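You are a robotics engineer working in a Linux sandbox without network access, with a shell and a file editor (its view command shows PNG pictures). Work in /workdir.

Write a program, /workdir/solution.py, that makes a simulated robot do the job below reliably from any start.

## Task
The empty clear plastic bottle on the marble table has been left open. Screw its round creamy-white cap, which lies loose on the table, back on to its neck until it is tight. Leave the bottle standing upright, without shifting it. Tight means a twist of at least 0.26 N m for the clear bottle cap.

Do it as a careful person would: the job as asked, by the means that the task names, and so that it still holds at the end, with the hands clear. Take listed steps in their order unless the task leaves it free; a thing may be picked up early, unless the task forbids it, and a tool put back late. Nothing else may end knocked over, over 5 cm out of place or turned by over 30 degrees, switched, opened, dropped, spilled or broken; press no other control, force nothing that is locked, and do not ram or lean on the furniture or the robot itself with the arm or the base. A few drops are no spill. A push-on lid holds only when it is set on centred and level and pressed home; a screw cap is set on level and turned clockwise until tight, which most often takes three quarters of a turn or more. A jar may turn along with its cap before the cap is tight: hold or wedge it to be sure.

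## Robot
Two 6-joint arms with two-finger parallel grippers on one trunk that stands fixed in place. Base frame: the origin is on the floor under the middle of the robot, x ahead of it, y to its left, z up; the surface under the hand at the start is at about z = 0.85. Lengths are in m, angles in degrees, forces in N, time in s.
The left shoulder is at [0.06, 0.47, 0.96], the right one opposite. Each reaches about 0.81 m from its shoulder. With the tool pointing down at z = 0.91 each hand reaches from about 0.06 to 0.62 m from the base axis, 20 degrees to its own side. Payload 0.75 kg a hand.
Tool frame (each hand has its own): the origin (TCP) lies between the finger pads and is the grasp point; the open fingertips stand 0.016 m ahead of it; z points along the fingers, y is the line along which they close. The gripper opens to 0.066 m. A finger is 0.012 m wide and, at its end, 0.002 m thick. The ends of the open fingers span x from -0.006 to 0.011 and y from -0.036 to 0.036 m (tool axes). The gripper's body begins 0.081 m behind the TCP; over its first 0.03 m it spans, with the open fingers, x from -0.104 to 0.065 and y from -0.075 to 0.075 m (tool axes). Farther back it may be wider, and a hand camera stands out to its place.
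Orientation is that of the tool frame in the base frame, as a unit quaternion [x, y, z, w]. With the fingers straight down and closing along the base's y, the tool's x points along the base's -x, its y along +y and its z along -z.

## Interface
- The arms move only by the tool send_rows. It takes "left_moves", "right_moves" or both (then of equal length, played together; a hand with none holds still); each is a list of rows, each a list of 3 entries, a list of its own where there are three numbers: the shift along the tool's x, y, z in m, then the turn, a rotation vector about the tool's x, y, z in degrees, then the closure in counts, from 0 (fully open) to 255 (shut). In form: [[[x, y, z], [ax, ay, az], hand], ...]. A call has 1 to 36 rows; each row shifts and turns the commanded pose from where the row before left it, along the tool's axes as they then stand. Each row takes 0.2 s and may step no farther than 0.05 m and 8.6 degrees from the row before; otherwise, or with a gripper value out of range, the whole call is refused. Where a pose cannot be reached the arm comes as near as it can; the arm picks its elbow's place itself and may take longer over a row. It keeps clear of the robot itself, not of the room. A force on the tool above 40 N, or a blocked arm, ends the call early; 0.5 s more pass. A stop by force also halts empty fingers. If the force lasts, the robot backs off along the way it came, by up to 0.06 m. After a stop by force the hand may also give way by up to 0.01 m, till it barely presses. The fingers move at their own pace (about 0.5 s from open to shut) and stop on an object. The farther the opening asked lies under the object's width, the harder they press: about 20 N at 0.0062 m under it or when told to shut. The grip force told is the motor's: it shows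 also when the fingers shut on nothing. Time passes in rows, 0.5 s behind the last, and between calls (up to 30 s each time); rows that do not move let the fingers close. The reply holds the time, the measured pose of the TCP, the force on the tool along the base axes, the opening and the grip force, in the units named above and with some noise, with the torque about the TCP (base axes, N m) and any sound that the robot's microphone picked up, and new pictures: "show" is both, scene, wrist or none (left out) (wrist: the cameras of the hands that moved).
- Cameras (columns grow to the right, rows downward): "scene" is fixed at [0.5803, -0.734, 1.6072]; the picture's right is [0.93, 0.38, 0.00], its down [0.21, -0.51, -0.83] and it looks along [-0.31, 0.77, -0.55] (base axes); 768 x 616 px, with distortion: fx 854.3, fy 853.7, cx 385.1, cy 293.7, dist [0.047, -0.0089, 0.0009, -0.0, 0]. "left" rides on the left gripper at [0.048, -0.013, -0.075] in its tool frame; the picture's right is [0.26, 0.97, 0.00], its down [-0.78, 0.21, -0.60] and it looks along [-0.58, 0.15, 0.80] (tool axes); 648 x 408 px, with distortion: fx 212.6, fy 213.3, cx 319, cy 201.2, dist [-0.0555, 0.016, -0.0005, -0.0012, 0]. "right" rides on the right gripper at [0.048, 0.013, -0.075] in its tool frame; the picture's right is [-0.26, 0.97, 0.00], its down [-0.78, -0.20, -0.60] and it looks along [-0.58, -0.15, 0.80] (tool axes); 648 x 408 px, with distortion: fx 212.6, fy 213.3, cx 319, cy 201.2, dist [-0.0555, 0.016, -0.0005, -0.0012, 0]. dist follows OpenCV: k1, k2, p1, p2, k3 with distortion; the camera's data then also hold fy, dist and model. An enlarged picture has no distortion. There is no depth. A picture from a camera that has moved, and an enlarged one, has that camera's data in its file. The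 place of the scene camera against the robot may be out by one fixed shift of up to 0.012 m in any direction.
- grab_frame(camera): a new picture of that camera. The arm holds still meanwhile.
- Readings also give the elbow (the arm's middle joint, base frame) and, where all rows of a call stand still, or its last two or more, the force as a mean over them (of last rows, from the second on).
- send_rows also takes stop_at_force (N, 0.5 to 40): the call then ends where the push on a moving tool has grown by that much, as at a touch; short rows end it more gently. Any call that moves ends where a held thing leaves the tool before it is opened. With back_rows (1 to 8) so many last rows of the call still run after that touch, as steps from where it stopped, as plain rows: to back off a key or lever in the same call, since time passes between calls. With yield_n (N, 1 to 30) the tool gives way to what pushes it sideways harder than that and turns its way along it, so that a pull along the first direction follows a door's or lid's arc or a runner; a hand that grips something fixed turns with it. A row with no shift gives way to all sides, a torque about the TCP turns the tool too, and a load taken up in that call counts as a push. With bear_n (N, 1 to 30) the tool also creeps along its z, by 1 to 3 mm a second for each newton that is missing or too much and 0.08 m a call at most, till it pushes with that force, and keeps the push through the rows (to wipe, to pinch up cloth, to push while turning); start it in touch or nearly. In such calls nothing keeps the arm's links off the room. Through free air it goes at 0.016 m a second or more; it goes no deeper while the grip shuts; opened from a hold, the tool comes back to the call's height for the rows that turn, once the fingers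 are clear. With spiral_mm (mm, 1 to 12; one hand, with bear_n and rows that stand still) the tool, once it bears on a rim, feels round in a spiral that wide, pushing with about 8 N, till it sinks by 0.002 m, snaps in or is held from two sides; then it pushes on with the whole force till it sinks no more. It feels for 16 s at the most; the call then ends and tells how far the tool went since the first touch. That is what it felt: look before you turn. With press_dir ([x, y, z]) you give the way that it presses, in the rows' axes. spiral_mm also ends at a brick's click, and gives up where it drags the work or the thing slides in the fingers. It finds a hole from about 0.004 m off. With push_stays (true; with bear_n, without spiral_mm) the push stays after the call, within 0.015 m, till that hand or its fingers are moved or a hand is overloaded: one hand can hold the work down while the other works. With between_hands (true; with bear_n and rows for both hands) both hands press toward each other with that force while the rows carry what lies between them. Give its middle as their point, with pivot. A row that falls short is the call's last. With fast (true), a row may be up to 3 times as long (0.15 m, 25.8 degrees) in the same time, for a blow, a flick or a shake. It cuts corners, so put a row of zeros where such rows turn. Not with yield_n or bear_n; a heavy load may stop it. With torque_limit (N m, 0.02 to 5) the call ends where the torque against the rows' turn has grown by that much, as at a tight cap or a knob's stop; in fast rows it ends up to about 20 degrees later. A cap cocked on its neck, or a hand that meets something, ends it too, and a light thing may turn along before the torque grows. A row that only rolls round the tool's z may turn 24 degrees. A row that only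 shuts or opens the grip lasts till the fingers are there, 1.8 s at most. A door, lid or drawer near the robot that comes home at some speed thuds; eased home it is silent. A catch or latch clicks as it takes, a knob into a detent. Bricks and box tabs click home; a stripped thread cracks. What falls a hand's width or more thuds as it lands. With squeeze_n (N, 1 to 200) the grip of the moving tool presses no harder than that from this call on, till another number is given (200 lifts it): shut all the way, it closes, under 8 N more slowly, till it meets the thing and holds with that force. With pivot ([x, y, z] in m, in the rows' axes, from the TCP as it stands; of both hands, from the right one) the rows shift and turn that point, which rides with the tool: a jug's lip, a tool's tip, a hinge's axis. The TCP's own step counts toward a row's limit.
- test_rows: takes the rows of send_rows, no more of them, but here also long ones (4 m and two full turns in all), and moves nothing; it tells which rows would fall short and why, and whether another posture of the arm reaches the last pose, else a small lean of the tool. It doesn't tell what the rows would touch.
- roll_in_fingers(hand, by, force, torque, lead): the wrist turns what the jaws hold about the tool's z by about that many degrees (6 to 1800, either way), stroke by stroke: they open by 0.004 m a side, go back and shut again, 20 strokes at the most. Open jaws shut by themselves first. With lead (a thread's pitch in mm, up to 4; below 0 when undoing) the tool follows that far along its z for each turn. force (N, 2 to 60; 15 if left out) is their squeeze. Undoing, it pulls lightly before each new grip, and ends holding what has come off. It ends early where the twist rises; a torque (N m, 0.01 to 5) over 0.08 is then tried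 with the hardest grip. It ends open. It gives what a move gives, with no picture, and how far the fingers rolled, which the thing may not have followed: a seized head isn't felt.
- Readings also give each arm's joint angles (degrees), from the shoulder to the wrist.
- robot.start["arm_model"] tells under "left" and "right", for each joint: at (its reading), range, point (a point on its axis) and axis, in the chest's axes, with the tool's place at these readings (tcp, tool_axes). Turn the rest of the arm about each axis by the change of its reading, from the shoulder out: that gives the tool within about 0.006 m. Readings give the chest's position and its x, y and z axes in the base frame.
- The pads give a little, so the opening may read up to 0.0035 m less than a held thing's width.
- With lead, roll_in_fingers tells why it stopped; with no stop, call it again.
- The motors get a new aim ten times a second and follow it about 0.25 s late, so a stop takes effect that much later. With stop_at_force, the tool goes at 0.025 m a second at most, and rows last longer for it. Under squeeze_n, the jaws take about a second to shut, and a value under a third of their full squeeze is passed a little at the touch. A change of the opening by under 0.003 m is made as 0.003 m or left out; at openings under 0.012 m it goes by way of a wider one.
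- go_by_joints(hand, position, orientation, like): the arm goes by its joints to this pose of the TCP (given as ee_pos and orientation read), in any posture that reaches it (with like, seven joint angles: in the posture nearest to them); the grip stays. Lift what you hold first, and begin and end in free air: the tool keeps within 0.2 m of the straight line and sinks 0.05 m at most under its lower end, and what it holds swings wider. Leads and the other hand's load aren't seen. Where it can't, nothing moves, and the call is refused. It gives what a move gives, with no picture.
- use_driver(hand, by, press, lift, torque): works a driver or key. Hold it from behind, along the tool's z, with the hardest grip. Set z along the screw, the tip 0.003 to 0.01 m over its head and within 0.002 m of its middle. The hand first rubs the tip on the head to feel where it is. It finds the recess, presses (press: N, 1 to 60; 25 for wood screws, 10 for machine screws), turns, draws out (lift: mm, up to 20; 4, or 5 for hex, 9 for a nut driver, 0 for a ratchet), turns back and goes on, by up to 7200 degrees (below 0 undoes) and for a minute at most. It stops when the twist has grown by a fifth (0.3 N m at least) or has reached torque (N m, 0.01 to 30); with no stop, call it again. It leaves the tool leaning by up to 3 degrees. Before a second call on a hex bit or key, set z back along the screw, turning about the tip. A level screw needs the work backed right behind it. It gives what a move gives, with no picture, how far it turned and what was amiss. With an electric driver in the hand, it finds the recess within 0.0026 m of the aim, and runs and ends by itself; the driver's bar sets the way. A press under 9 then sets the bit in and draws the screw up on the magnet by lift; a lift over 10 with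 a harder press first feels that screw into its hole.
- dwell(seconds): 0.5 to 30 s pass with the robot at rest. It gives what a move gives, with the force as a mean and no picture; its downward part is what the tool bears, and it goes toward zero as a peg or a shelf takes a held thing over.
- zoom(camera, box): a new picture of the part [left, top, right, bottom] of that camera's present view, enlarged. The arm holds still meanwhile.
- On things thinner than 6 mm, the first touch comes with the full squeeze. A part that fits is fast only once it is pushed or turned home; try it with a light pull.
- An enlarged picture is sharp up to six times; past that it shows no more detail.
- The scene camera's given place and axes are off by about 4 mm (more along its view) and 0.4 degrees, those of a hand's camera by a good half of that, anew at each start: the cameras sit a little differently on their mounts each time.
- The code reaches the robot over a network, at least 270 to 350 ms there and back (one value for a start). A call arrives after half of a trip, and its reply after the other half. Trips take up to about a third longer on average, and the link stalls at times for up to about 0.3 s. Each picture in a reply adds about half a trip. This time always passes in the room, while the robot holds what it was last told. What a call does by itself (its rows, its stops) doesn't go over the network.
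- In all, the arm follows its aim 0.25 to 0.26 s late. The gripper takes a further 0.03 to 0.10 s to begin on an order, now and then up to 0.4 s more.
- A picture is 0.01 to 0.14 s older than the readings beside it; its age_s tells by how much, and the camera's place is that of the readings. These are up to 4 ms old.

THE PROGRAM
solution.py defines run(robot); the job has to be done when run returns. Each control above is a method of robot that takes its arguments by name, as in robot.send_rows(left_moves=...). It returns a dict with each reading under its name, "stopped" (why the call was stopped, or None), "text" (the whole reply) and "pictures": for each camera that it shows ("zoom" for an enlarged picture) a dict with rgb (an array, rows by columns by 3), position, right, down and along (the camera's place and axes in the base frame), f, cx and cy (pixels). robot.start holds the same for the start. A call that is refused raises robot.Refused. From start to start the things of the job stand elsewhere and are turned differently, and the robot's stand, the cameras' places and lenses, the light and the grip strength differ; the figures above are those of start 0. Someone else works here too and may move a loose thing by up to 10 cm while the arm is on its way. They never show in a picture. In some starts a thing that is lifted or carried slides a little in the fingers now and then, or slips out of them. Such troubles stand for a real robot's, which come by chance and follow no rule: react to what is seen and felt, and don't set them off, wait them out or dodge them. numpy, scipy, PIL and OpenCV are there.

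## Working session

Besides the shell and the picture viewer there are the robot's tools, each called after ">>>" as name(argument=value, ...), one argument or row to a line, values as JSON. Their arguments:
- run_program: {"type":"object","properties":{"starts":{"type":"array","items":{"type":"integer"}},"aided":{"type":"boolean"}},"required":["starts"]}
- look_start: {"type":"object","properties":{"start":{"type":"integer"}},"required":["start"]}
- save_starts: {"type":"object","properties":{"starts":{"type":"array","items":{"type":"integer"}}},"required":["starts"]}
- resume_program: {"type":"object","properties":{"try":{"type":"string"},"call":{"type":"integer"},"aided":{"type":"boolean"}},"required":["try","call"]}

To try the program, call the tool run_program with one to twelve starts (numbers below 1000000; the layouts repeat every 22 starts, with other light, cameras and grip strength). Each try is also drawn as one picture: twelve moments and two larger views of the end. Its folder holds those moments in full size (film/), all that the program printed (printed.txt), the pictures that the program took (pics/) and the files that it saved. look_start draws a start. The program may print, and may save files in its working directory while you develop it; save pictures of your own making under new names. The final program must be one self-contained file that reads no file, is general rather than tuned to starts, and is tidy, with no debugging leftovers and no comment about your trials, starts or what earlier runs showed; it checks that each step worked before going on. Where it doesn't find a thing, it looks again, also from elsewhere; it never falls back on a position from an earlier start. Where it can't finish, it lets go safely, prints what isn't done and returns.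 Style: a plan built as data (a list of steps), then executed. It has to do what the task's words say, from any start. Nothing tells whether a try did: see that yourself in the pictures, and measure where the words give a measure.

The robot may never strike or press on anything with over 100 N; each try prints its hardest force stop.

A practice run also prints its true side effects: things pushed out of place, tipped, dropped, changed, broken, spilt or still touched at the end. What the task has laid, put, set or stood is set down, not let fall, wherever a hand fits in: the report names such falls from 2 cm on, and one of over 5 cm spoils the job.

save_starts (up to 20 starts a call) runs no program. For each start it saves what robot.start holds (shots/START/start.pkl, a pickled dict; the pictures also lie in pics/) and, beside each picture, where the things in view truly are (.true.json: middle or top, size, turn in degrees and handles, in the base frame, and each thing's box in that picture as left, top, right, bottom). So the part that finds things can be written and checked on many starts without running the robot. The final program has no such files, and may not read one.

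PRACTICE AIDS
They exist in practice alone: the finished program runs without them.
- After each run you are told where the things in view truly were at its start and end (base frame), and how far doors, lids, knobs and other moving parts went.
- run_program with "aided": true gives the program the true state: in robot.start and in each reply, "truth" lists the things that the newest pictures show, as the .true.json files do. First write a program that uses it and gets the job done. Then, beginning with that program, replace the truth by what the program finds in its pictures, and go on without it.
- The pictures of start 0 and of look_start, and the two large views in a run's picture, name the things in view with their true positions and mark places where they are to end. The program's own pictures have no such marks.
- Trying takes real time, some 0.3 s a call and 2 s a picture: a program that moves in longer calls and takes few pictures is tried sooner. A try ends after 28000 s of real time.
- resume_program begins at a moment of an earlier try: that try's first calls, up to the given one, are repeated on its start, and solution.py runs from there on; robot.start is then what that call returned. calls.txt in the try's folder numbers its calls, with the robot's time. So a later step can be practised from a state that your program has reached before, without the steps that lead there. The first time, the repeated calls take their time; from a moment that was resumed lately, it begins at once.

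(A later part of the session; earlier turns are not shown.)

>>> run_program(
  starts=[132,133,134,135,136,137,138,139,140,141,142],
)

```text
start 132: the program ran to its end; ended at 271 s after 179 calls; force stops 0; side effects: none; picture: runs/064_start132/film.png
truly, at the start (base frame, m): clear bottle middle [0.27, 0.092, 0.906], turned -170.0 degrees; clear bottle cap middle [0.47, 0.06, 0.858], turned -90.0 degrees; scale tare button middle [0.544, 0.115, 0.869], slid to -0.0 (shut 0.0, open 0.002); clean paper cup middle [0.55, 0.35, 0.892], turned -80.0 degrees; steel plate middle [0.583, -0.153, 0.864], turned -90.0 degrees; steel plate middle [0.583, -0.152, 0.86], turned -90.0 degrees; mint-stained paper cup middle [0.545, -0.316, 0.892], turned -90.0 degrees; short stirring stick middle [0.55, -0.319, 0.896], turned -3.0 degrees; scale middle [0.63, 0.17, 0.859], turned -90.0 degrees; clean paper cup middle [0.54, 0.445, 0.892], turned -125.0 degrees
truly, at the end (base frame, m): clear bottle middle [0.274, 0.094, 0.906], turned -170.0 degrees; clear bottle cap middle [0.274, 0.094, 0.957], turned -30.0 degrees; short stirring stick middle [0.55, -0.319, 0.896], turned -3.0 degrees; mint-stained paper cup middle [0.545, -0.316, 0.892], turned -90.0 degrees; clean paper cup middle [0.55, 0.35, 0.892], turned -80.0 degrees; clean paper cup middle [0.54, 0.445, 0.892], turned -125.0 degrees; scale tare button middle [0.544, 0.115, 0.869], slid to -0.0 (shut 0.0, open 0.002); steel plate middle [0.583, -0.153, 0.864], turned -90.0 degrees; steel plate middle [0.583, -0.152, 0.86], turned -90.0 degrees
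truly, parts that move: scale tare button slides from 0 (shut) to 2 (open) mm: -0 at the start, -0 to -0 on the way, -0 at the end
The cap is tight on the upright bottle.

start 133: the program ran to its end; ended at 281 s after 193 calls; force stops 0; side effects: none; picture: runs/064_start133/film.png
truly, at the start (base frame, m): clear bottle middle [0.268, -0.018, 0.906], turned -8.0 degrees; clear bottle cap middle [0.47, -0.04, 0.858], turned -90.0 degrees; scale tare button middle [0.544, 0.015, 0.869], slid to -0.0 (shut 0.0, open 0.002); steel plate middle [0.583, -0.253, 0.864], turned -90.0 degrees; steel plate middle [0.583, -0.252, 0.86], turned -90.0 degrees; clean paper cup middle [0.55, 0.25, 0.892], turned -80.0 degrees; mint-stained paper cup middle [0.545, -0.416, 0.892], turned -90.0 degrees; scale middle [0.63, 0.07, 0.859], turned -90.0 degrees; purple-stained paper cup middle [0.643, -0.383, 0.892], turned -90.0 degrees
truly, at the end (base frame, m): clear bottle middle [0.267, -0.02, 0.906], turned -8.0 degrees; clear bottle cap middle [0.267, -0.02, 0.957], turned 20.0 degrees; clean paper cup middle [0.54, 0.345, 0.892], turned -125.0 degrees; clean paper cup middle [0.55, 0.25, 0.892], turned -80.0 degrees; short stirring stick middle [0.55, -0.419, 0.896], turned -3.0 degrees; mint-stained paper cup middle [0.545, -0.416, 0.892], turned -90.0 degrees; clean paper cup middle [0.55, 0.44, 0.892], turned -40.0 degrees; steel plate middle [0.583, -0.253, 0.864], turned -90.0 degrees; steel plate middle [0.583, -0.252, 0.86], turned -90.0 degrees
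truly, parts that move: scale tare button slides from 0 (shut) to 2 (open) mm: -0 at the start, -0 to -0 on the way, -0 at the end
The cap is tight on the upright bottle.

start 134: the program ran to its end; ended at 401 s after 287 calls; force stops 0; side effects: none; picture: runs/064_start134/film.png
truly, at the start (base frame, m): clear bottle middle [0.288, -0.084, 0.906], turned -102.0 degrees; clear bottle cap middle [0.47, 0.06, 0.858], turned -90.0 degrees; scale tare button middle [0.544, 0.115, 0.869], slid to -0.0 (shut 0.0, open 0.002); short stirring stick middle [0.55, -0.319, 0.896], turned -3.0 degrees; mint-stained paper cup middle [0.545, -0.316, 0.892], turned -90.0 degrees; steel plate middle [0.583, -0.153, 0.864], turned -90.0 degrees; steel plate middle [0.583, -0.152, 0.86], turned -90.0 degrees; purple-stained paper cup middle [0.643, -0.283, 0.892], turned -90.0 degrees; scale middle [0.63, 0.17, 0.859], turned -90.0 degrees; clean paper cup middle [0.55, 0.35, 0.892], turned -80.0 degrees
truly, at the end (base frame, m): clear bottle middle [0.378, -0.055, 0.906], turned -104.0 degrees; clear bottle cap middle [0.378, -0.055, 0.957], turned -14.0 degrees; clean paper cup middle [0.55, 0.35, 0.892], turned -80.0 degrees; mint-stained paper cup middle [0.545, -0.316, 0.892], turned -90.0 degrees; clean paper cup middle [0.54, 0.445, 0.892], turned -125.0 degrees; scale tare button middle [0.544, 0.115, 0.869], slid to -0.0 (shut 0.0, open 0.002)
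truly, parts that move: scale tare button slides from 0 (shut) to 2 (open) mm: -0 at the start, -0 to -0 on the way, -0 at the end
Could not look the bottle over: the bottle is not where it was.
The cap is tight on the upright bottle.

start 135: the program ran to its end; ended at 287 s after 216 calls; force stops 0; side effects: none; picture: runs/064_start135/film.png
truly, at the start (base frame, m): clear bottle middle [0.425, -0.131, 0.906], turned 148.0 degrees; clear bottle cap middle [0.52, -0.04, 0.858], turned -90.0 degrees; scale tare button middle [0.594, 0.015, 0.869], slid to -0.0 (shut 0.0, open 0.002); clean paper cup middle [0.6, 0.25, 0.892], turned -80.0 degrees; steel plate middle [0.633, -0.253, 0.864], turned -90.0 degrees; steel plate middle [0.633, -0.252, 0.86], turned -90.0 degrees; short stirring stick middle [0.6, -0.419, 0.896], turned -3.0 degrees; mint-stained paper cup middle [0.595, -0.416, 0.892], turned -90.0 degrees; scale middle [0.68, 0.07, 0.859], turned -90.0 degrees
truly, at the end (base frame, m): clear bottle middle [0.43, -0.133, 0.906], turned 148.0 degrees; clear bottle cap middle [0.43, -0.133, 0.957], turned -52.0 degrees; clean paper cup middle [0.59, 0.345, 0.892], turned -125.0 degrees; clean paper cup middle [0.6, 0.25, 0.892], turned -80.0 degrees
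truly, parts that move: scale tare button slides from 0 (shut) to 2 (open) mm: -0 at the start, -0 to -0 on the way, -0 at the end
The cap is tight on the upright bottle.

start 136: the program ran to its end; ended at 299 s after 204 calls; force stops 1, the hardest at 40 N; side effects: none; picture: runs/064_start136/film.png
truly, at the start (base frame, m): clear bottle middle [0.365, 0.073, 0.906], turned 77.0 degrees; clear bottle cap middle [0.47, 0.06, 0.858], turned -90.0 degrees; scale tare button middle [0.544, 0.115, 0.869], slid to -0.0 (shut 0.0, open 0.002); clean paper cup middle [0.55, 0.35, 0.892], turned -80.0 degrees; scale middle [0.63, 0.17, 0.859], turned -90.0 degrees; steel plate middle [0.583, -0.153, 0.864], turned -90.0 degrees; steel plate middle [0.583, -0.152, 0.86], turned -90.0 degrees; clean paper cup middle [0.54, 0.445, 0.892], turned -125.0 degrees; mint-stained paper cup middle [0.544, -0.316, 0.892], turned -90.0 degrees; short stirring stick middle [0.55, -0.319, 0.896], turned -3.0 degrees
truly, at the end (base frame, m): clear bottle middle [0.369, 0.077, 0.906], turned 77.0 degrees; clear bottle cap middle [0.369, 0.077, 0.957], turned -23.0 degrees; short stirring stick middle [0.55, -0.319, 0.896], turned -3.0 degrees; clean paper cup middle [0.55, 0.35, 0.892], turned -80.0 degrees; clean paper cup middle [0.54, 0.445, 0.892], turned -125.0 degrees; scale tare button middle [0.544, 0.115, 0.869], slid to -0.0 (shut 0.0, open 0.002); steel plate middle [0.583, -0.153, 0.864], turned -90.0 degrees; steel plate middle [0.583, -0.152, 0.86], turned -90.0 degrees
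truly, parts that move: scale tare button slides from 0 (shut) to 2 (open) mm: -0 at the start, -0 to -0 on the way, -0 at the end
The cap is tight on the upright bottle.

start 137: the program ran to its end; ended at 257 s after 176 calls; force stops 0; side effects: none; picture: runs/064_start137/film.png
truly, at the start (base frame, m): clear bottle middle [0.354, -0.072, 0.906], turned 2.0 degrees; clear bottle cap middle [0.47, -0.04, 0.858], turned -90.0 degrees; scale tare button middle [0.544, 0.015, 0.869], slid to -0.0 (shut 0.0, open 0.002); steel plate middle [0.583, -0.253, 0.864], turned -90.0 degrees; steel plate middle [0.583, -0.252, 0.86], turned -90.0 degrees; clean paper cup middle [0.55, 0.25, 0.892], turned -80.0 degrees; short stirring stick middle [0.55, -0.419, 0.896], turned -3.0 degrees; mint-stained paper cup middle [0.545, -0.416, 0.892], turned -90.0 degrees; scale middle [0.63, 0.07, 0.859], turned -90.0 degrees; clean paper cup middle [0.54, 0.345, 0.892], turned -125.0 degrees; purple-stained paper cup middle [0.643, -0.383, 0.892], turned -90.0 degrees
truly, at the end (base frame, m): clear bottle middle [0.356, -0.073, 0.906], turned 2.0 degrees; clear bottle cap middle [0.356, -0.073, 0.957], turned -21.0 degrees; clean paper cup middle [0.54, 0.345, 0.892], turned -125.0 degrees; clean paper cup middle [0.55, 0.25, 0.892], turned -80.0 degrees; short stirring stick middle [0.55, -0.419, 0.896], turned -3.0 degrees; mint-stained paper cup middle [0.545, -0.416, 0.892], turned -90.0 degrees; clean paper cup middle [0.55, 0.44, 0.892], turned -40.0 degrees; steel plate middle [0.583, -0.253, 0.864], turned -90.0 degrees; steel plate middle [0.583, -0.252, 0.86], turned -90.0 degrees
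truly, parts that move: scale tare button slides from 0 (shut) to 2 (open) mm: -0 at the start, -0 to -0 on the way, -0 at the end
The cap is tight on the upright bottle.

start 138: the program ran to its end; ended at 267 s after 186 calls; force stops 0; side effects: none; picture: runs/064_start138/film.png
truly, at the start (base frame, m): clear bottle middle [0.372, 0.06, 0.906], turned -43.0 degrees; clear bottle cap middle [0.52, 0.01, 0.858], turned -90.0 degrees; scale tare button middle [0.594, 0.065, 0.869], slid to -0.0 (shut 0.0, open 0.002); clean paper cup middle [0.6, 0.3, 0.892], turned -80.0 degrees; clean paper cup middle [0.59, 0.395, 0.892], turned -125.0 degrees; scale middle [0.68, 0.12, 0.859], turned -90.0 degrees; steel plate middle [0.633, -0.203, 0.864], turned -90.0 degrees; steel plate middle [0.633, -0.202, 0.86], turned -90.0 degrees
truly, at the end (base frame, m): clear bottle middle [0.372, 0.064, 0.906], turned -44.0 degrees; clear bottle cap middle [0.372, 0.064, 0.957], turned -21.0 degrees; short stirring stick middle [0.6, -0.369, 0.896], turned -3.0 degrees; mint-stained paper cup middle [0.594, -0.366, 0.892], turned -90.0 degrees; clean paper cup middle [0.6, 0.3, 0.892], turned -80.0 degrees; clean paper cup middle [0.59, 0.395, 0.892], turned -125.0 degrees
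truly, parts that move: scale tare button slides from 0 (shut) to 2 (open) mm: -0 at the start, -0 to -0 on the way, -0 at the end
The cap is tight on the upright bottle.

start 139: the program ran to its end; ended at 278 s after 203 calls; force stops 0; side effects: none; picture: runs/064_start139/film.png
truly, at the start (base frame, m): clear bottle middle [0.313, -0.14, 0.906], turned -13.0 degrees; clear bottle cap middle [0.52, -0.04, 0.858], turned -90.0 degrees; scale tare button middle [0.594, 0.015, 0.869], slid to -0.0 (shut 0.0, open 0.002); clean paper cup middle [0.6, 0.25, 0.892], turned -80.0 degrees; steel plate middle [0.633, -0.253, 0.864], turned -90.0 degrees; steel plate middle [0.633, -0.252, 0.86], turned -90.0 degrees; short stirring stick middle [0.6, -0.419, 0.896], turned -3.0 degrees; mint-stained paper cup middle [0.595, -0.416, 0.892], turned -90.0 degrees; scale middle [0.68, 0.07, 0.859], turned -90.0 degrees
truly, at the end (base frame, m): clear bottle middle [0.316, -0.14, 0.906], turned -15.0 degrees; clear bottle cap middle [0.316, -0.14, 0.957], turned 17.0 degrees; clean paper cup middle [0.59, 0.345, 0.892], turned -125.0 degrees; clean paper cup middle [0.6, 0.25, 0.892], turned -80.0 degrees; short stirring stick middle [0.6, -0.419, 0.896], turned -3.0 degrees; mint-stained paper cup middle [0.595, -0.416, 0.892], turned -90.0 degrees; clean paper cup middle [0.6, 0.44, 0.892], turned -40.0 degrees
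truly, parts that move: scale tare button slides from 0 (shut) to 2 (open) mm: -0 at the start, -0 to -0 on the way, -0 at the end
The cap is tight on the upright bottle.

start 140: the program ran to its end; ended at 281 s after 189 calls; force stops 0; side effects: none; picture: runs/064_start140/film.png
truly, at the start (base frame, m): clear bottle middle [0.251, -0.014, 0.906], turned -170.0 degrees; clear bottle cap middle [0.47, 0.01, 0.858], turned -90.0 degrees; scale tare button middle [0.544, 0.065, 0.869], slid to -0.0 (shut 0.0, open 0.002); steel plate middle [0.583, -0.203, 0.864], turned -90.0 degrees; steel plate middle [0.583, -0.202, 0.86], turned -90.0 degrees; short stirring stick middle [0.55, -0.369, 0.896], turned -3.0 degrees; mint-stained paper cup middle [0.545, -0.366, 0.892], turned -90.0 degrees; clean paper cup middle [0.55, 0.3, 0.892], turned -80.0 degrees; scale middle [0.63, 0.12, 0.859], turned -90.0 degrees; purple-stained paper cup middle [0.643, -0.333, 0.892], turned -90.0 degrees; clean paper cup middle [0.54, 0.395, 0.892], turned -125.0 degrees
truly, at the end (base frame, m): clear bottle middle [0.257, -0.012, 0.906], turned -170.0 degrees; clear bottle cap middle [0.257, -0.012, 0.957], turned -31.0 degrees; clean paper cup middle [0.55, 0.3, 0.892], turned -80.0 degrees; clean paper cup middle [0.54, 0.395, 0.892], turned -125.0 degrees; short stirring stick middle [0.55, -0.369, 0.896], turned -3.0 degrees; mint-stained paper cup middle [0.545, -0.366, 0.892], turned -90.0 degrees; clean paper cup middle [0.55, 0.49, 0.892], turned -40.0 degrees; steel plate middle [0.583, -0.203, 0.864], turned -90.0 degrees; steel plate middle [0.583, -0.202, 0.86], turned -90.0 degrees
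truly, parts that move: scale tare button slides from 0 (shut) to 2 (open) mm: -0 at the start, -0 to -0 on the way, -0 at the end
The cap is tight on the upright bottle.

start 141: the program ran to its end; ended at 269 s after 198 calls; force stops 0; side effects: none; picture: runs/064_start141/film.png
truly, at the start (base frame, m): clear bottle middle [0.281, -0.053, 0.906], turned 28.0 degrees; clear bottle cap middle [0.47, 0.06, 0.858], turned -90.0 degrees; scale tare button middle [0.544, 0.115, 0.869], slid to -0.0 (shut 0.0, open 0.002); steel plate middle [0.583, -0.153, 0.864], turned -90.0 degrees; steel plate middle [0.583, -0.152, 0.86], turned -90.0 degrees; short stirring stick middle [0.55, -0.319, 0.896], turned -3.0 degrees; mint-stained paper cup middle [0.544, -0.316, 0.892], turned -90.0 degrees; clean paper cup middle [0.55, 0.35, 0.892], turned -80.0 degrees; scale middle [0.63, 0.17, 0.859], turned -90.0 degrees
truly, at the end (base frame, m): clear bottle middle [0.335, -0.108, 0.906], turned 29.0 degrees; clear bottle cap middle [0.335, -0.108, 0.957], turned 8.0 degrees; clean paper cup middle [0.55, 0.35, 0.892], turned -80.0 degrees; short stirring stick middle [0.55, -0.319, 0.896], turned -3.0 degrees; mint-stained paper cup middle [0.544, -0.316, 0.892], turned -90.0 degrees; clean paper cup middle [0.54, 0.445, 0.892], turned -125.0 degrees; scale tare button middle [0.544, 0.115, 0.869], slid to -0.0 (shut 0.0, open 0.002)
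truly, parts that move: scale tare button slides from 0 (shut) to 2 (open) mm: -0 at the start, -0 to -0 on the way, -0 at the end
Could not look the bottle over: the bottle is not where it was.
The cap is tight on the upright bottle.

start 142: the program ran to its end; ended at 274 s after 185 calls; force stops 0; side effects: none; picture: runs/064_start142/film.png
truly, at the start (base frame, m): clear bottle middle [0.357, 0.051, 0.906], turned 88.0 degrees; clear bottle cap middle [0.47, 0.01, 0.858], turned -90.0 degrees; scale tare button middle [0.544, 0.065, 0.869], slid to -0.0 (shut 0.0, open 0.002); clean paper cup middle [0.55, 0.3, 0.892], turned -80.0 degrees; steel plate middle [0.583, -0.203, 0.864], turned -90.0 degrees; steel plate middle [0.583, -0.202, 0.86], turned -90.0 degrees; clean paper cup middle [0.54, 0.395, 0.892], turned -125.0 degrees; scale middle [0.63, 0.12, 0.859], turned -90.0 degrees
truly, at the end (base frame, m): clear bottle middle [0.363, 0.052, 0.906], turned 87.0 degrees; clear bottle cap middle [0.363, 0.052, 0.957], turned -3.0 degrees; mint-stained paper cup middle [0.545, -0.366, 0.892], turned -90.0 degrees; clean paper cup middle [0.55, 0.3, 0.892], turned -80.0 degrees; clean paper cup middle [0.54, 0.395, 0.892], turned -125.0 degrees; steel plate middle [0.583, -0.203, 0.864], turned -90.0 degrees; steel plate middle [0.583, -0.202, 0.86], turned -90.0 degrees
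truly, parts that move: scale tare button slides from 0 (shut) to 2 (open) mm: -0 at the start, -0 to -0 on the way, -0 at the end
The cap is tight on the upright bottle.
```

```bash
cd /workdir; mkdir -p dev/v64; cp src/*.py dev/v64/; python dev/sm.py 064; ls runs/064_start136; cat dev/an34.py; cat dev/an27.py
```

```text
064_start132 F0.43 F0.5 g3,3 ^0.18 w55 P54 v lean0 w0.0538 turned 284 tw [0.42, 0.43, 0.44]
064_start133 F0.36 F0.64 F0.6 g9,9 ^0.18 w54 P51 v @ lean0 w0.0508 turned 264 tw [0.49, 0.47, 0.48]
064_start134 !! the bottle is not where it was| F0.58 ^0.19 F0.73 g51,30 ^0.18 w52 P51 v v @ v @ lean0 w52 P52 w0.0508 turned 268 tw [0.39, 0.42, 0.47]
064_start135 F0.75 ^0.19 F0.74 g28,21 ^0.18 w56 P52 v lean0 w0.0502 turned 283 tw [0.42, 0.45, 0.45]
064_start136 F0.74 F0.67 g3,3 ^0.18 w54 P49 v @ !!FORCE[119] lean0 w50 P49 w0.0485 turned 283 tw [0.42, 0.47, 0.49]
064_start137 F0.73 ^0.23 F0.73 g10,9 ^0.18 w55 P53 v @ lean0 w0.0521 turned 284 tw [0.45, 0.41, 0.44]
064_start138 F0.67 F0.75 g21,21 ^0.18 w56 P52 v lean0 w0.0515 turned 284 tw [0.41, 0.46, 0.47]
064_start139 F0.4 F0.46 ^0.23 F0.18 F0.39 F0.47 g15,15 ^0.18 w54 P54 v lean0 w0.0525 turned 267 tw [0.39, 0.43, 0.53]
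064_start140 F0.56 F0.54 g12,12 ^0.18 w54 P51 v lean0 w0.0508 turned 283 tw [0.40, 0.48, 0.50]
064_start141 !! the bottle is not where it was| F0.75 ^0.23 F0.76 g27,27 ^0.18 w54 P53 v lean0 w0.0522 turned 268 tw [0.44, 0.42, 0.50]
064_start142 F0.68 F0.6 g15,12 ^0.18 w56 P56 v @ lean0 w0.055 turned 283 tw [0.42, 0.43, 0.52]
calls.txt
film
film.png
fits.pkl
k0.pkl
k1.pkl
k10.pkl
k11.pkl
k12.pkl
k13.pkl
k2.pkl
k3.pkl
k4.pkl
k5.pkl
k6.pkl
k7.pkl
k8.pkl
k9.pkl
log.pkl
log.txt
pics
printed.txt
solution.py
import pickle,glob,sys,numpy as np
for d in sorted(sum([glob.glob(f'runs/{a}*') for a in sys.argv[1:]],[])):
    L=pickle.load(open(d+'/log.pkl','rb')); side=None
    for i,e in enumerate(L[:-3]):
        if e['kw'].get('squeeze_n')==5: side='left' if 'left_moves' in e['kw'] else 'right'
        if side and e['reply'].get('stopped'):
            print(d[5:],i,'holder',side,e['reply']['stopped'][:90],[(L[k]['state'][side+'_contact_force'][2],L[k]['state'][side+'_width']) for k in (i-1,i,i+2)])
import pickle,sys,numpy as np
from scipy.spatial.transform import Rotation as R
np.set_printoptions(precision=4,suppress=True,linewidth=230)
L=pickle.load(open(f'/workdir/runs/{sys.argv[1]}/log.pkl','rb')); side=sys.argv[2]; oth='left' if side=='right' else 'right'
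for i in range(int(sys.argv[3]),int(sys.argv[4])):
    e=L[i]; s=e['state']
    if e['name']!='send_rows': continue
    kw={k:v for k,v in e['kw'].items() if not k.endswith('moves')}
    rows=e['kw'].get(side+'_moves',[])
    sh=np.sum([r[0] for r in rows],0)*1000 if rows else 0; tu=np.sum([r[1] for r in rows],0) if rows else 0
    A=R.from_quat(s[side+'_orientation']).as_matrix(); p=np.array(s[side+'_ee_pos'])
    print(i,len(rows),np.round(sh,1),np.round(tu,1),list(kw),'G',(p+A@[0,0,.012]).round(4),'ax',np.degrees(A[:2,2]).round(1),'F',s[side+'_contact_force'],'T',s[side+'_wrist_torque'],'w',s[side+'_width'],'| F',s[oth+'_contact_force'],s[oth+'_wrist_torque'][2])
```

View /workdir/runs/064_start136/film.png

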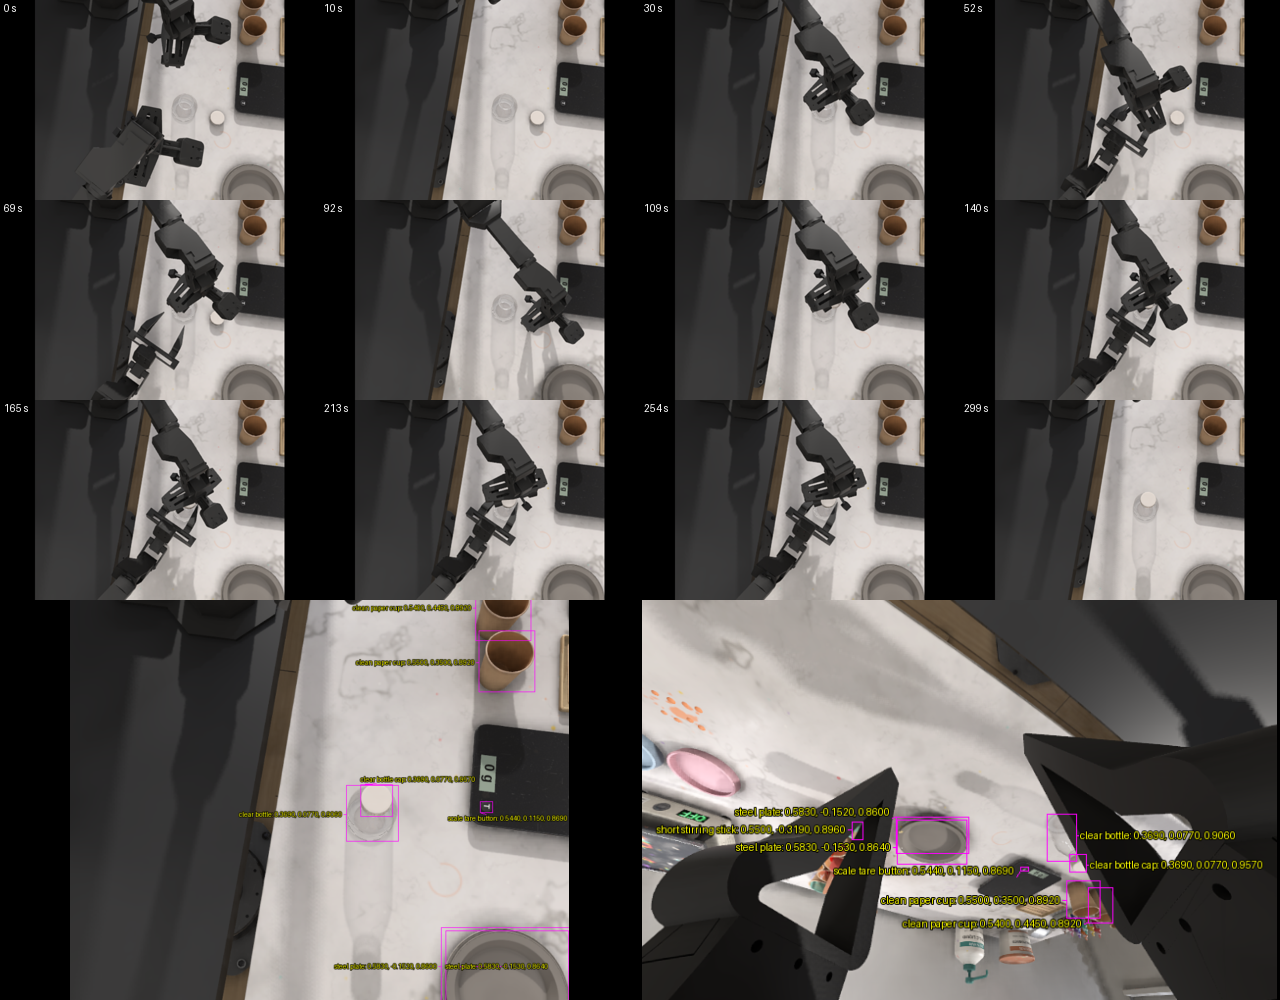

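```bash
cd /workdir; python dev/an27.py 064_start136 left 100 128; echo;  python dev/an27.py 064_start136 right 100 128; grep -n '\[119\]' runs/064_start136/log.txt; grep -E ' (view|fingers) ' runs/064_start139/log.txt
```

```text
101 5 [20.4  8.7 23.6] [-0.4  0.2 -0.7] [] G [0.3672 0.0632 0.9704] ax [ 1.  -6.6] F [15.2, -20.4, 6.1] T [0.29, 0.16, 0.01] w 0.0421 | F [-4.7, -5.7, 9.7] 0.12
102 2 [ 2.6  4.1 -1.5] [-0.1  0.  -0.5] [] G [0.3686 0.0676 0.9691] ax [ 0.9 -6.2] F [13.8, -18.5, 2.6] T [-0.3, -0.12, -0.01] w 0.0421 | F [-4.7, -6.0, 9.8] 0.14
103 2 [-0.2  0.1 -2.6] [ 0.2 -0.4  0.5] [] G [0.3682 0.0694 0.9702] ax [ 0.9 -6.2] F [14.9, -19.7, 3.7] T [0.24, 0.24, 0.01] w 0.0421 | F [-2.9, -5.0, 10.4] 0.13
104 2 [-3.2 -0.8  4.9] [ 0.1 -0.1  0.3] [] G [0.3691 0.0687 0.9704] ax [ 1.1 -6.5] F [-3.2, 2.2, -3.5] T [0.21, 0.07, 0.02] w 0.0421 | F [-2.8, -5.6, 10.0] 0.09
105 2 [-0.2 -0.7 -0.1] [ 0.  -0.1 -0.5] [] G [0.37   0.0672 0.9709] ax [ 1.4 -7. ] F [6.0, -7.0, 0.9] T [0.33, 0.13, -0.1] w 0.0421 | F [-2.4, -4.3, 9.7] 0.1
106 2 [ 2.4  0.  -0.2] [-0.2  0.6 -0.1] [] G [0.3701 0.0676 0.9709] ax [ 1.3 -7. ] F [11.6, -14.7, 3.1] T [-0.25, -0.07, 0.0] w 0.0421 | F [-2.8, -3.8, 9.6] 0.09
107 2 [ 0.6 -0.8  0. ] [-0.1  0.2  0.3] [] G [0.3689 0.07   0.9705] ax [ 1.1 -6.3] F [7.7, -7.5, -0.2] T [-0.33, -0.12, -0.01] w 0.0421 | F [-2.2, -3.3, 9.8] 0.06
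108 2 [-2.5 -2.  -0.1] [ 0.4 -0.7  0.1] [] G [0.3684 0.0686 0.9707] ax [ 1.  -6.6] F [-0.3, 2.7, -3.7] T [0.22, 0.05, -0.05] w 0.0421 | F [-1.6, -2.5, 10.1] 0.1
109 2 [-1.3  0.6 -0. ] [-0.3 -0.3  0.2] [] G [0.3695 0.0672 0.9712] ax [ 1.4 -7. ] F [2.2, -2.1, -1.9] T [0.27, 0.21, 0.0] w 0.0421 | F [-2.3, -2.8, 9.8] 0.09
114 12 [ 4.3  0.5 18.2] [-0.   1.8 -0.4] [] G [0.3685 0.0669 0.9658] ax [ 1.6 -6.7] F [0.5, 1.4, 2.2] T [-0.2, -0.17, -0.02] w 0.0421 | F [-1.9, -2.4, 9.9] 0.02
119 10 [0. 0. 0.] [0. 0. 0.] ['bear_n', 'press_dir', 'spiral_mm'] G [0.37   0.0677 0.9578] ax [ 2.  -6.7] F [-3.9, 6.8, -4.0] T [-0.22, -0.42, 0.07] w 0.0421 | F [-0.3, -1.8, 1.6] -0.1
124 1 [-0.6  0.  -3.5] [-0.  -0.5  0. ] ['squeeze_n'] G [0.3693 0.0678 0.9582] ax [ 1.6 -6.7] F [-3.1, 5.7, -4.8] T [-0.22, -0.03, 0.02] w 0.057 | F [-0.8, 0.1, -0.1] -0.08
125 3 [ -4.1   1.2 -25.5] [-0.1 -1.3  0. ] [] G [0.371  0.0678 0.9728] ax [ 2.  -6.9] F [-1.3, 0.9, -8.9] T [-0.33, -0.12, 0.09] w 0.057 | F [0.2, -1.1, 0.9] -0.03
126 0 0 0 ['squeeze_n'] G [0.3712 0.068  0.9757] ax [ 2.  -6.9] F [-3.9, 2.2, -8.5] T [-0.22, -0.23, 0.06] w 0.057 | F [-5.4, -7.4, 0.1] -0.05
127 0 0 0 [] G [0.3717 0.0677 0.9766] ax [ 2.  -7.1] F [-2.7, 2.3, -7.7] T [-0.23, -0.2, 0.05] w 0.057 | F [4.9, 6.0, 3.5] 0.01

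101 0 0 0 [] G [0.373  0.0842 0.9341] ax [25.9 51.1] F [-4.7, -5.7, 9.7] T [0.45, -0.12, 0.12] w 0.0492 | F [15.2, -20.4, 6.1] 0.01
102 0 0 0 [] G [0.3731 0.0843 0.9341] ax [25.9 51.1] F [-4.7, -6.0, 9.8] T [0.37, -0.03, 0.14] w 0.0492 | F [13.8, -18.5, 2.6] -0.01
103 0 0 0 [] G [0.3732 0.0843 0.9341] ax [25.9 51.1] F [-2.9, -5.0, 10.4] T [0.34, -0.1, 0.13] w 0.0492 | F [14.9, -19.7, 3.7] 0.01
104 0 0 0 [] G [0.3733 0.0844 0.9341] ax [25.9 51.1] F [-2.8, -5.6, 10.0] T [0.29, -0.08, 0.09] w 0.0492 | F [-3.2, 2.2, -3.5] 0.02
105 0 0 0 [] G [0.3734 0.0844 0.9341] ax [25.9 51.1] F [-2.4, -4.3, 9.7] T [0.3, -0.09, 0.1] w 0.0492 | F [6.0, -7.0, 0.9] -0.1
106 0 0 0 [] G [0.3734 0.0844 0.9341] ax [25.9 51.1] F [-2.8, -3.8, 9.6] T [0.24, -0.05, 0.09] w 0.0492 | F [11.6, -14.7, 3.1] 0.0
107 0 0 0 [] G [0.3735 0.0844 0.9341] ax [25.9 51.1] F [-2.2, -3.3, 9.8] T [0.24, -0.06, 0.06] w 0.0492 | F [7.7, -7.5, -0.2] -0.01
108 0 0 0 [] G [0.3737 0.0846 0.9341] ax [25.9 51.1] F [-1.6, -2.5, 10.1] T [0.26, -0.03, 0.1] w 0.0492 | F [-0.3, 2.7, -3.7] -0.05
109 0 0 0 [] G [0.3737 0.0846 0.9341] ax [25.9 51.1] F [-2.3, -2.8, 9.8] T [0.2, 0.0, 0.09] w 0.0492 | F [2.2, -2.1, -1.9] 0.0
114 0 0 0 [] G [0.374  0.0847 0.934 ] ax [26. 51.] F [-1.9, -2.4, 9.9] T [0.11, 0.03, 0.02] w 0.0492 | F [0.5, 1.4, 2.2] -0.02
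119 0 0 0 ['bear_n', 'press_dir', 'spiral_mm'] G [0.3742 0.0847 0.9345] ax [26. 51.] F [-0.3, -1.8, 1.6] T [-0.11, 0.25, -0.1] w 0.0492 | F [-3.9, 6.8, -4.0] 0.07
124 0 0 0 ['squeeze_n'] G [0.3742 0.0846 0.9346] ax [26.1 51. ] F [-0.8, 0.1, -0.1] T [0.2, -0.02, -0.08] w 0.0492 | F [-3.1, 5.7, -4.8] 0.02
125 0 0 0 [] G [0.3742 0.0847 0.9346] ax [26.1 51. ] F [0.2, -1.1, 0.9] T [0.18, 0.0, -0.03] w 0.0492 | F [-1.3, 0.9, -8.9] 0.09
126 1 [-0.5  0.1  1.6] [ 0.1  0.1 -0.3] ['squeeze_n'] G [0.3742 0.0848 0.9339] ax [26. 51.] F [-5.4, -7.4, 0.1] T [0.26, -0.05, -0.05] w 0.066 | F [-3.9, 2.2, -8.5] 0.06
127 3 [ 5.2  3.3 -4.8] [-0.6 -0.4  0.2] [] G [0.372  0.0841 0.9356] ax [25.6 51.2] F [4.9, 6.0, 3.5] T [-0.47, 0.22, 0.01] w 0.066 | F [-2.7, 2.3, -7.7] 0.05
116:[119]   # send_rows stopped in row 6 (right hand): the force on the tool passed its limit at 40 N (the readings are from after the stop); the commanded pose is now the measured one []
[0] == clear the view 0.0
[19] fit bottle view 0.7 [ 0.3096 -0.1419  0.8551] [-0.1 -0.1] 
[22] fit bottle view 0.67 [ 0.309  -0.1417  0.8551] [ 0.2 -0.1] 
[25] fit bottle view 0.56 [ 0.3139 -0.138   0.855 ] [ 0.1 -0.3] 
[28] view 1.19 [ 0.007  -0.0467  0.2452]
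[31] fit bottle view 0.68 [ 0.3125 -0.1406  0.8549] [-0.2  0. ] 
[33] view 1.19 [-0.0526  0.0112  0.2452]
[36] fit bottle view 0.65 [ 0.3101 -0.1419  0.8554] [0.2 0.3] 
[38] fingers 0.4 [0.4  0.42] [ -6.1 -17.5   4.5] [ 4.9 -0.7 -3.7]
[38] view 1.19 [-0.0415  0.0853  0.2452]
[41] fit bottle view 0.62 [ 0.3105 -0.1403  0.855 ] [ 0.2 -0.4] 
[43] fingers 0.46 [0.39 0.46 0.54] [ -2.9 -18.1   5. ] [4.7 3.  0.6]
[46] view 1.31 [-0.0555  0.0221  0.2452]
[51] fit bottle view 0.63 [ 0.3121 -0.1415  0.8552] [-0.1  0.3] 
[53] view 1.19 [0.0467 0.0071 0.2452]
[56] fit bottle view 0.65 [ 0.3124 -0.1395  0.8551] [-0.1 -0.4] 
[58] fingers 0.18 [0.65 0.18] [ -5.8 -22.    4.2] [ 0.6  0.7 -1. ]
[58] view 1.19 [0.007  0.0635 0.2452]
[62] fit bottle view 0.57 [ 0.3109 -0.1411  0.855 ] [0.2 0. ] 
[64] fingers 0.39 [0.36 0.39 0.55] [ -5.2 -22.9   4.8] [ 0.4 -0.2  1.1]
[64] view 1.18 [-0.028  -0.038   0.2452]
[67] fit bottle view 0.69 [ 0.313  -0.1412  0.8549] [-0.4  0.3] 
[69] fingers 0.47 [0.31 0.4  0.56 0.47] [ -4.9 -22.9   4.8] [ 0.4 -0.4  0.8]
[100] fit bottle view 0.47 [ 0.3108 -0.1409  0.8548] [ 0.3 -0.2] 
[108] fit bottle view 0.51 [ 0.3114 -0.1415  0.8547] [ 0. -0.] 
[119] fit bottle view 0.45 [ 0.3126 -0.1426  0.8545] [-0.1 -0. ] 
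```

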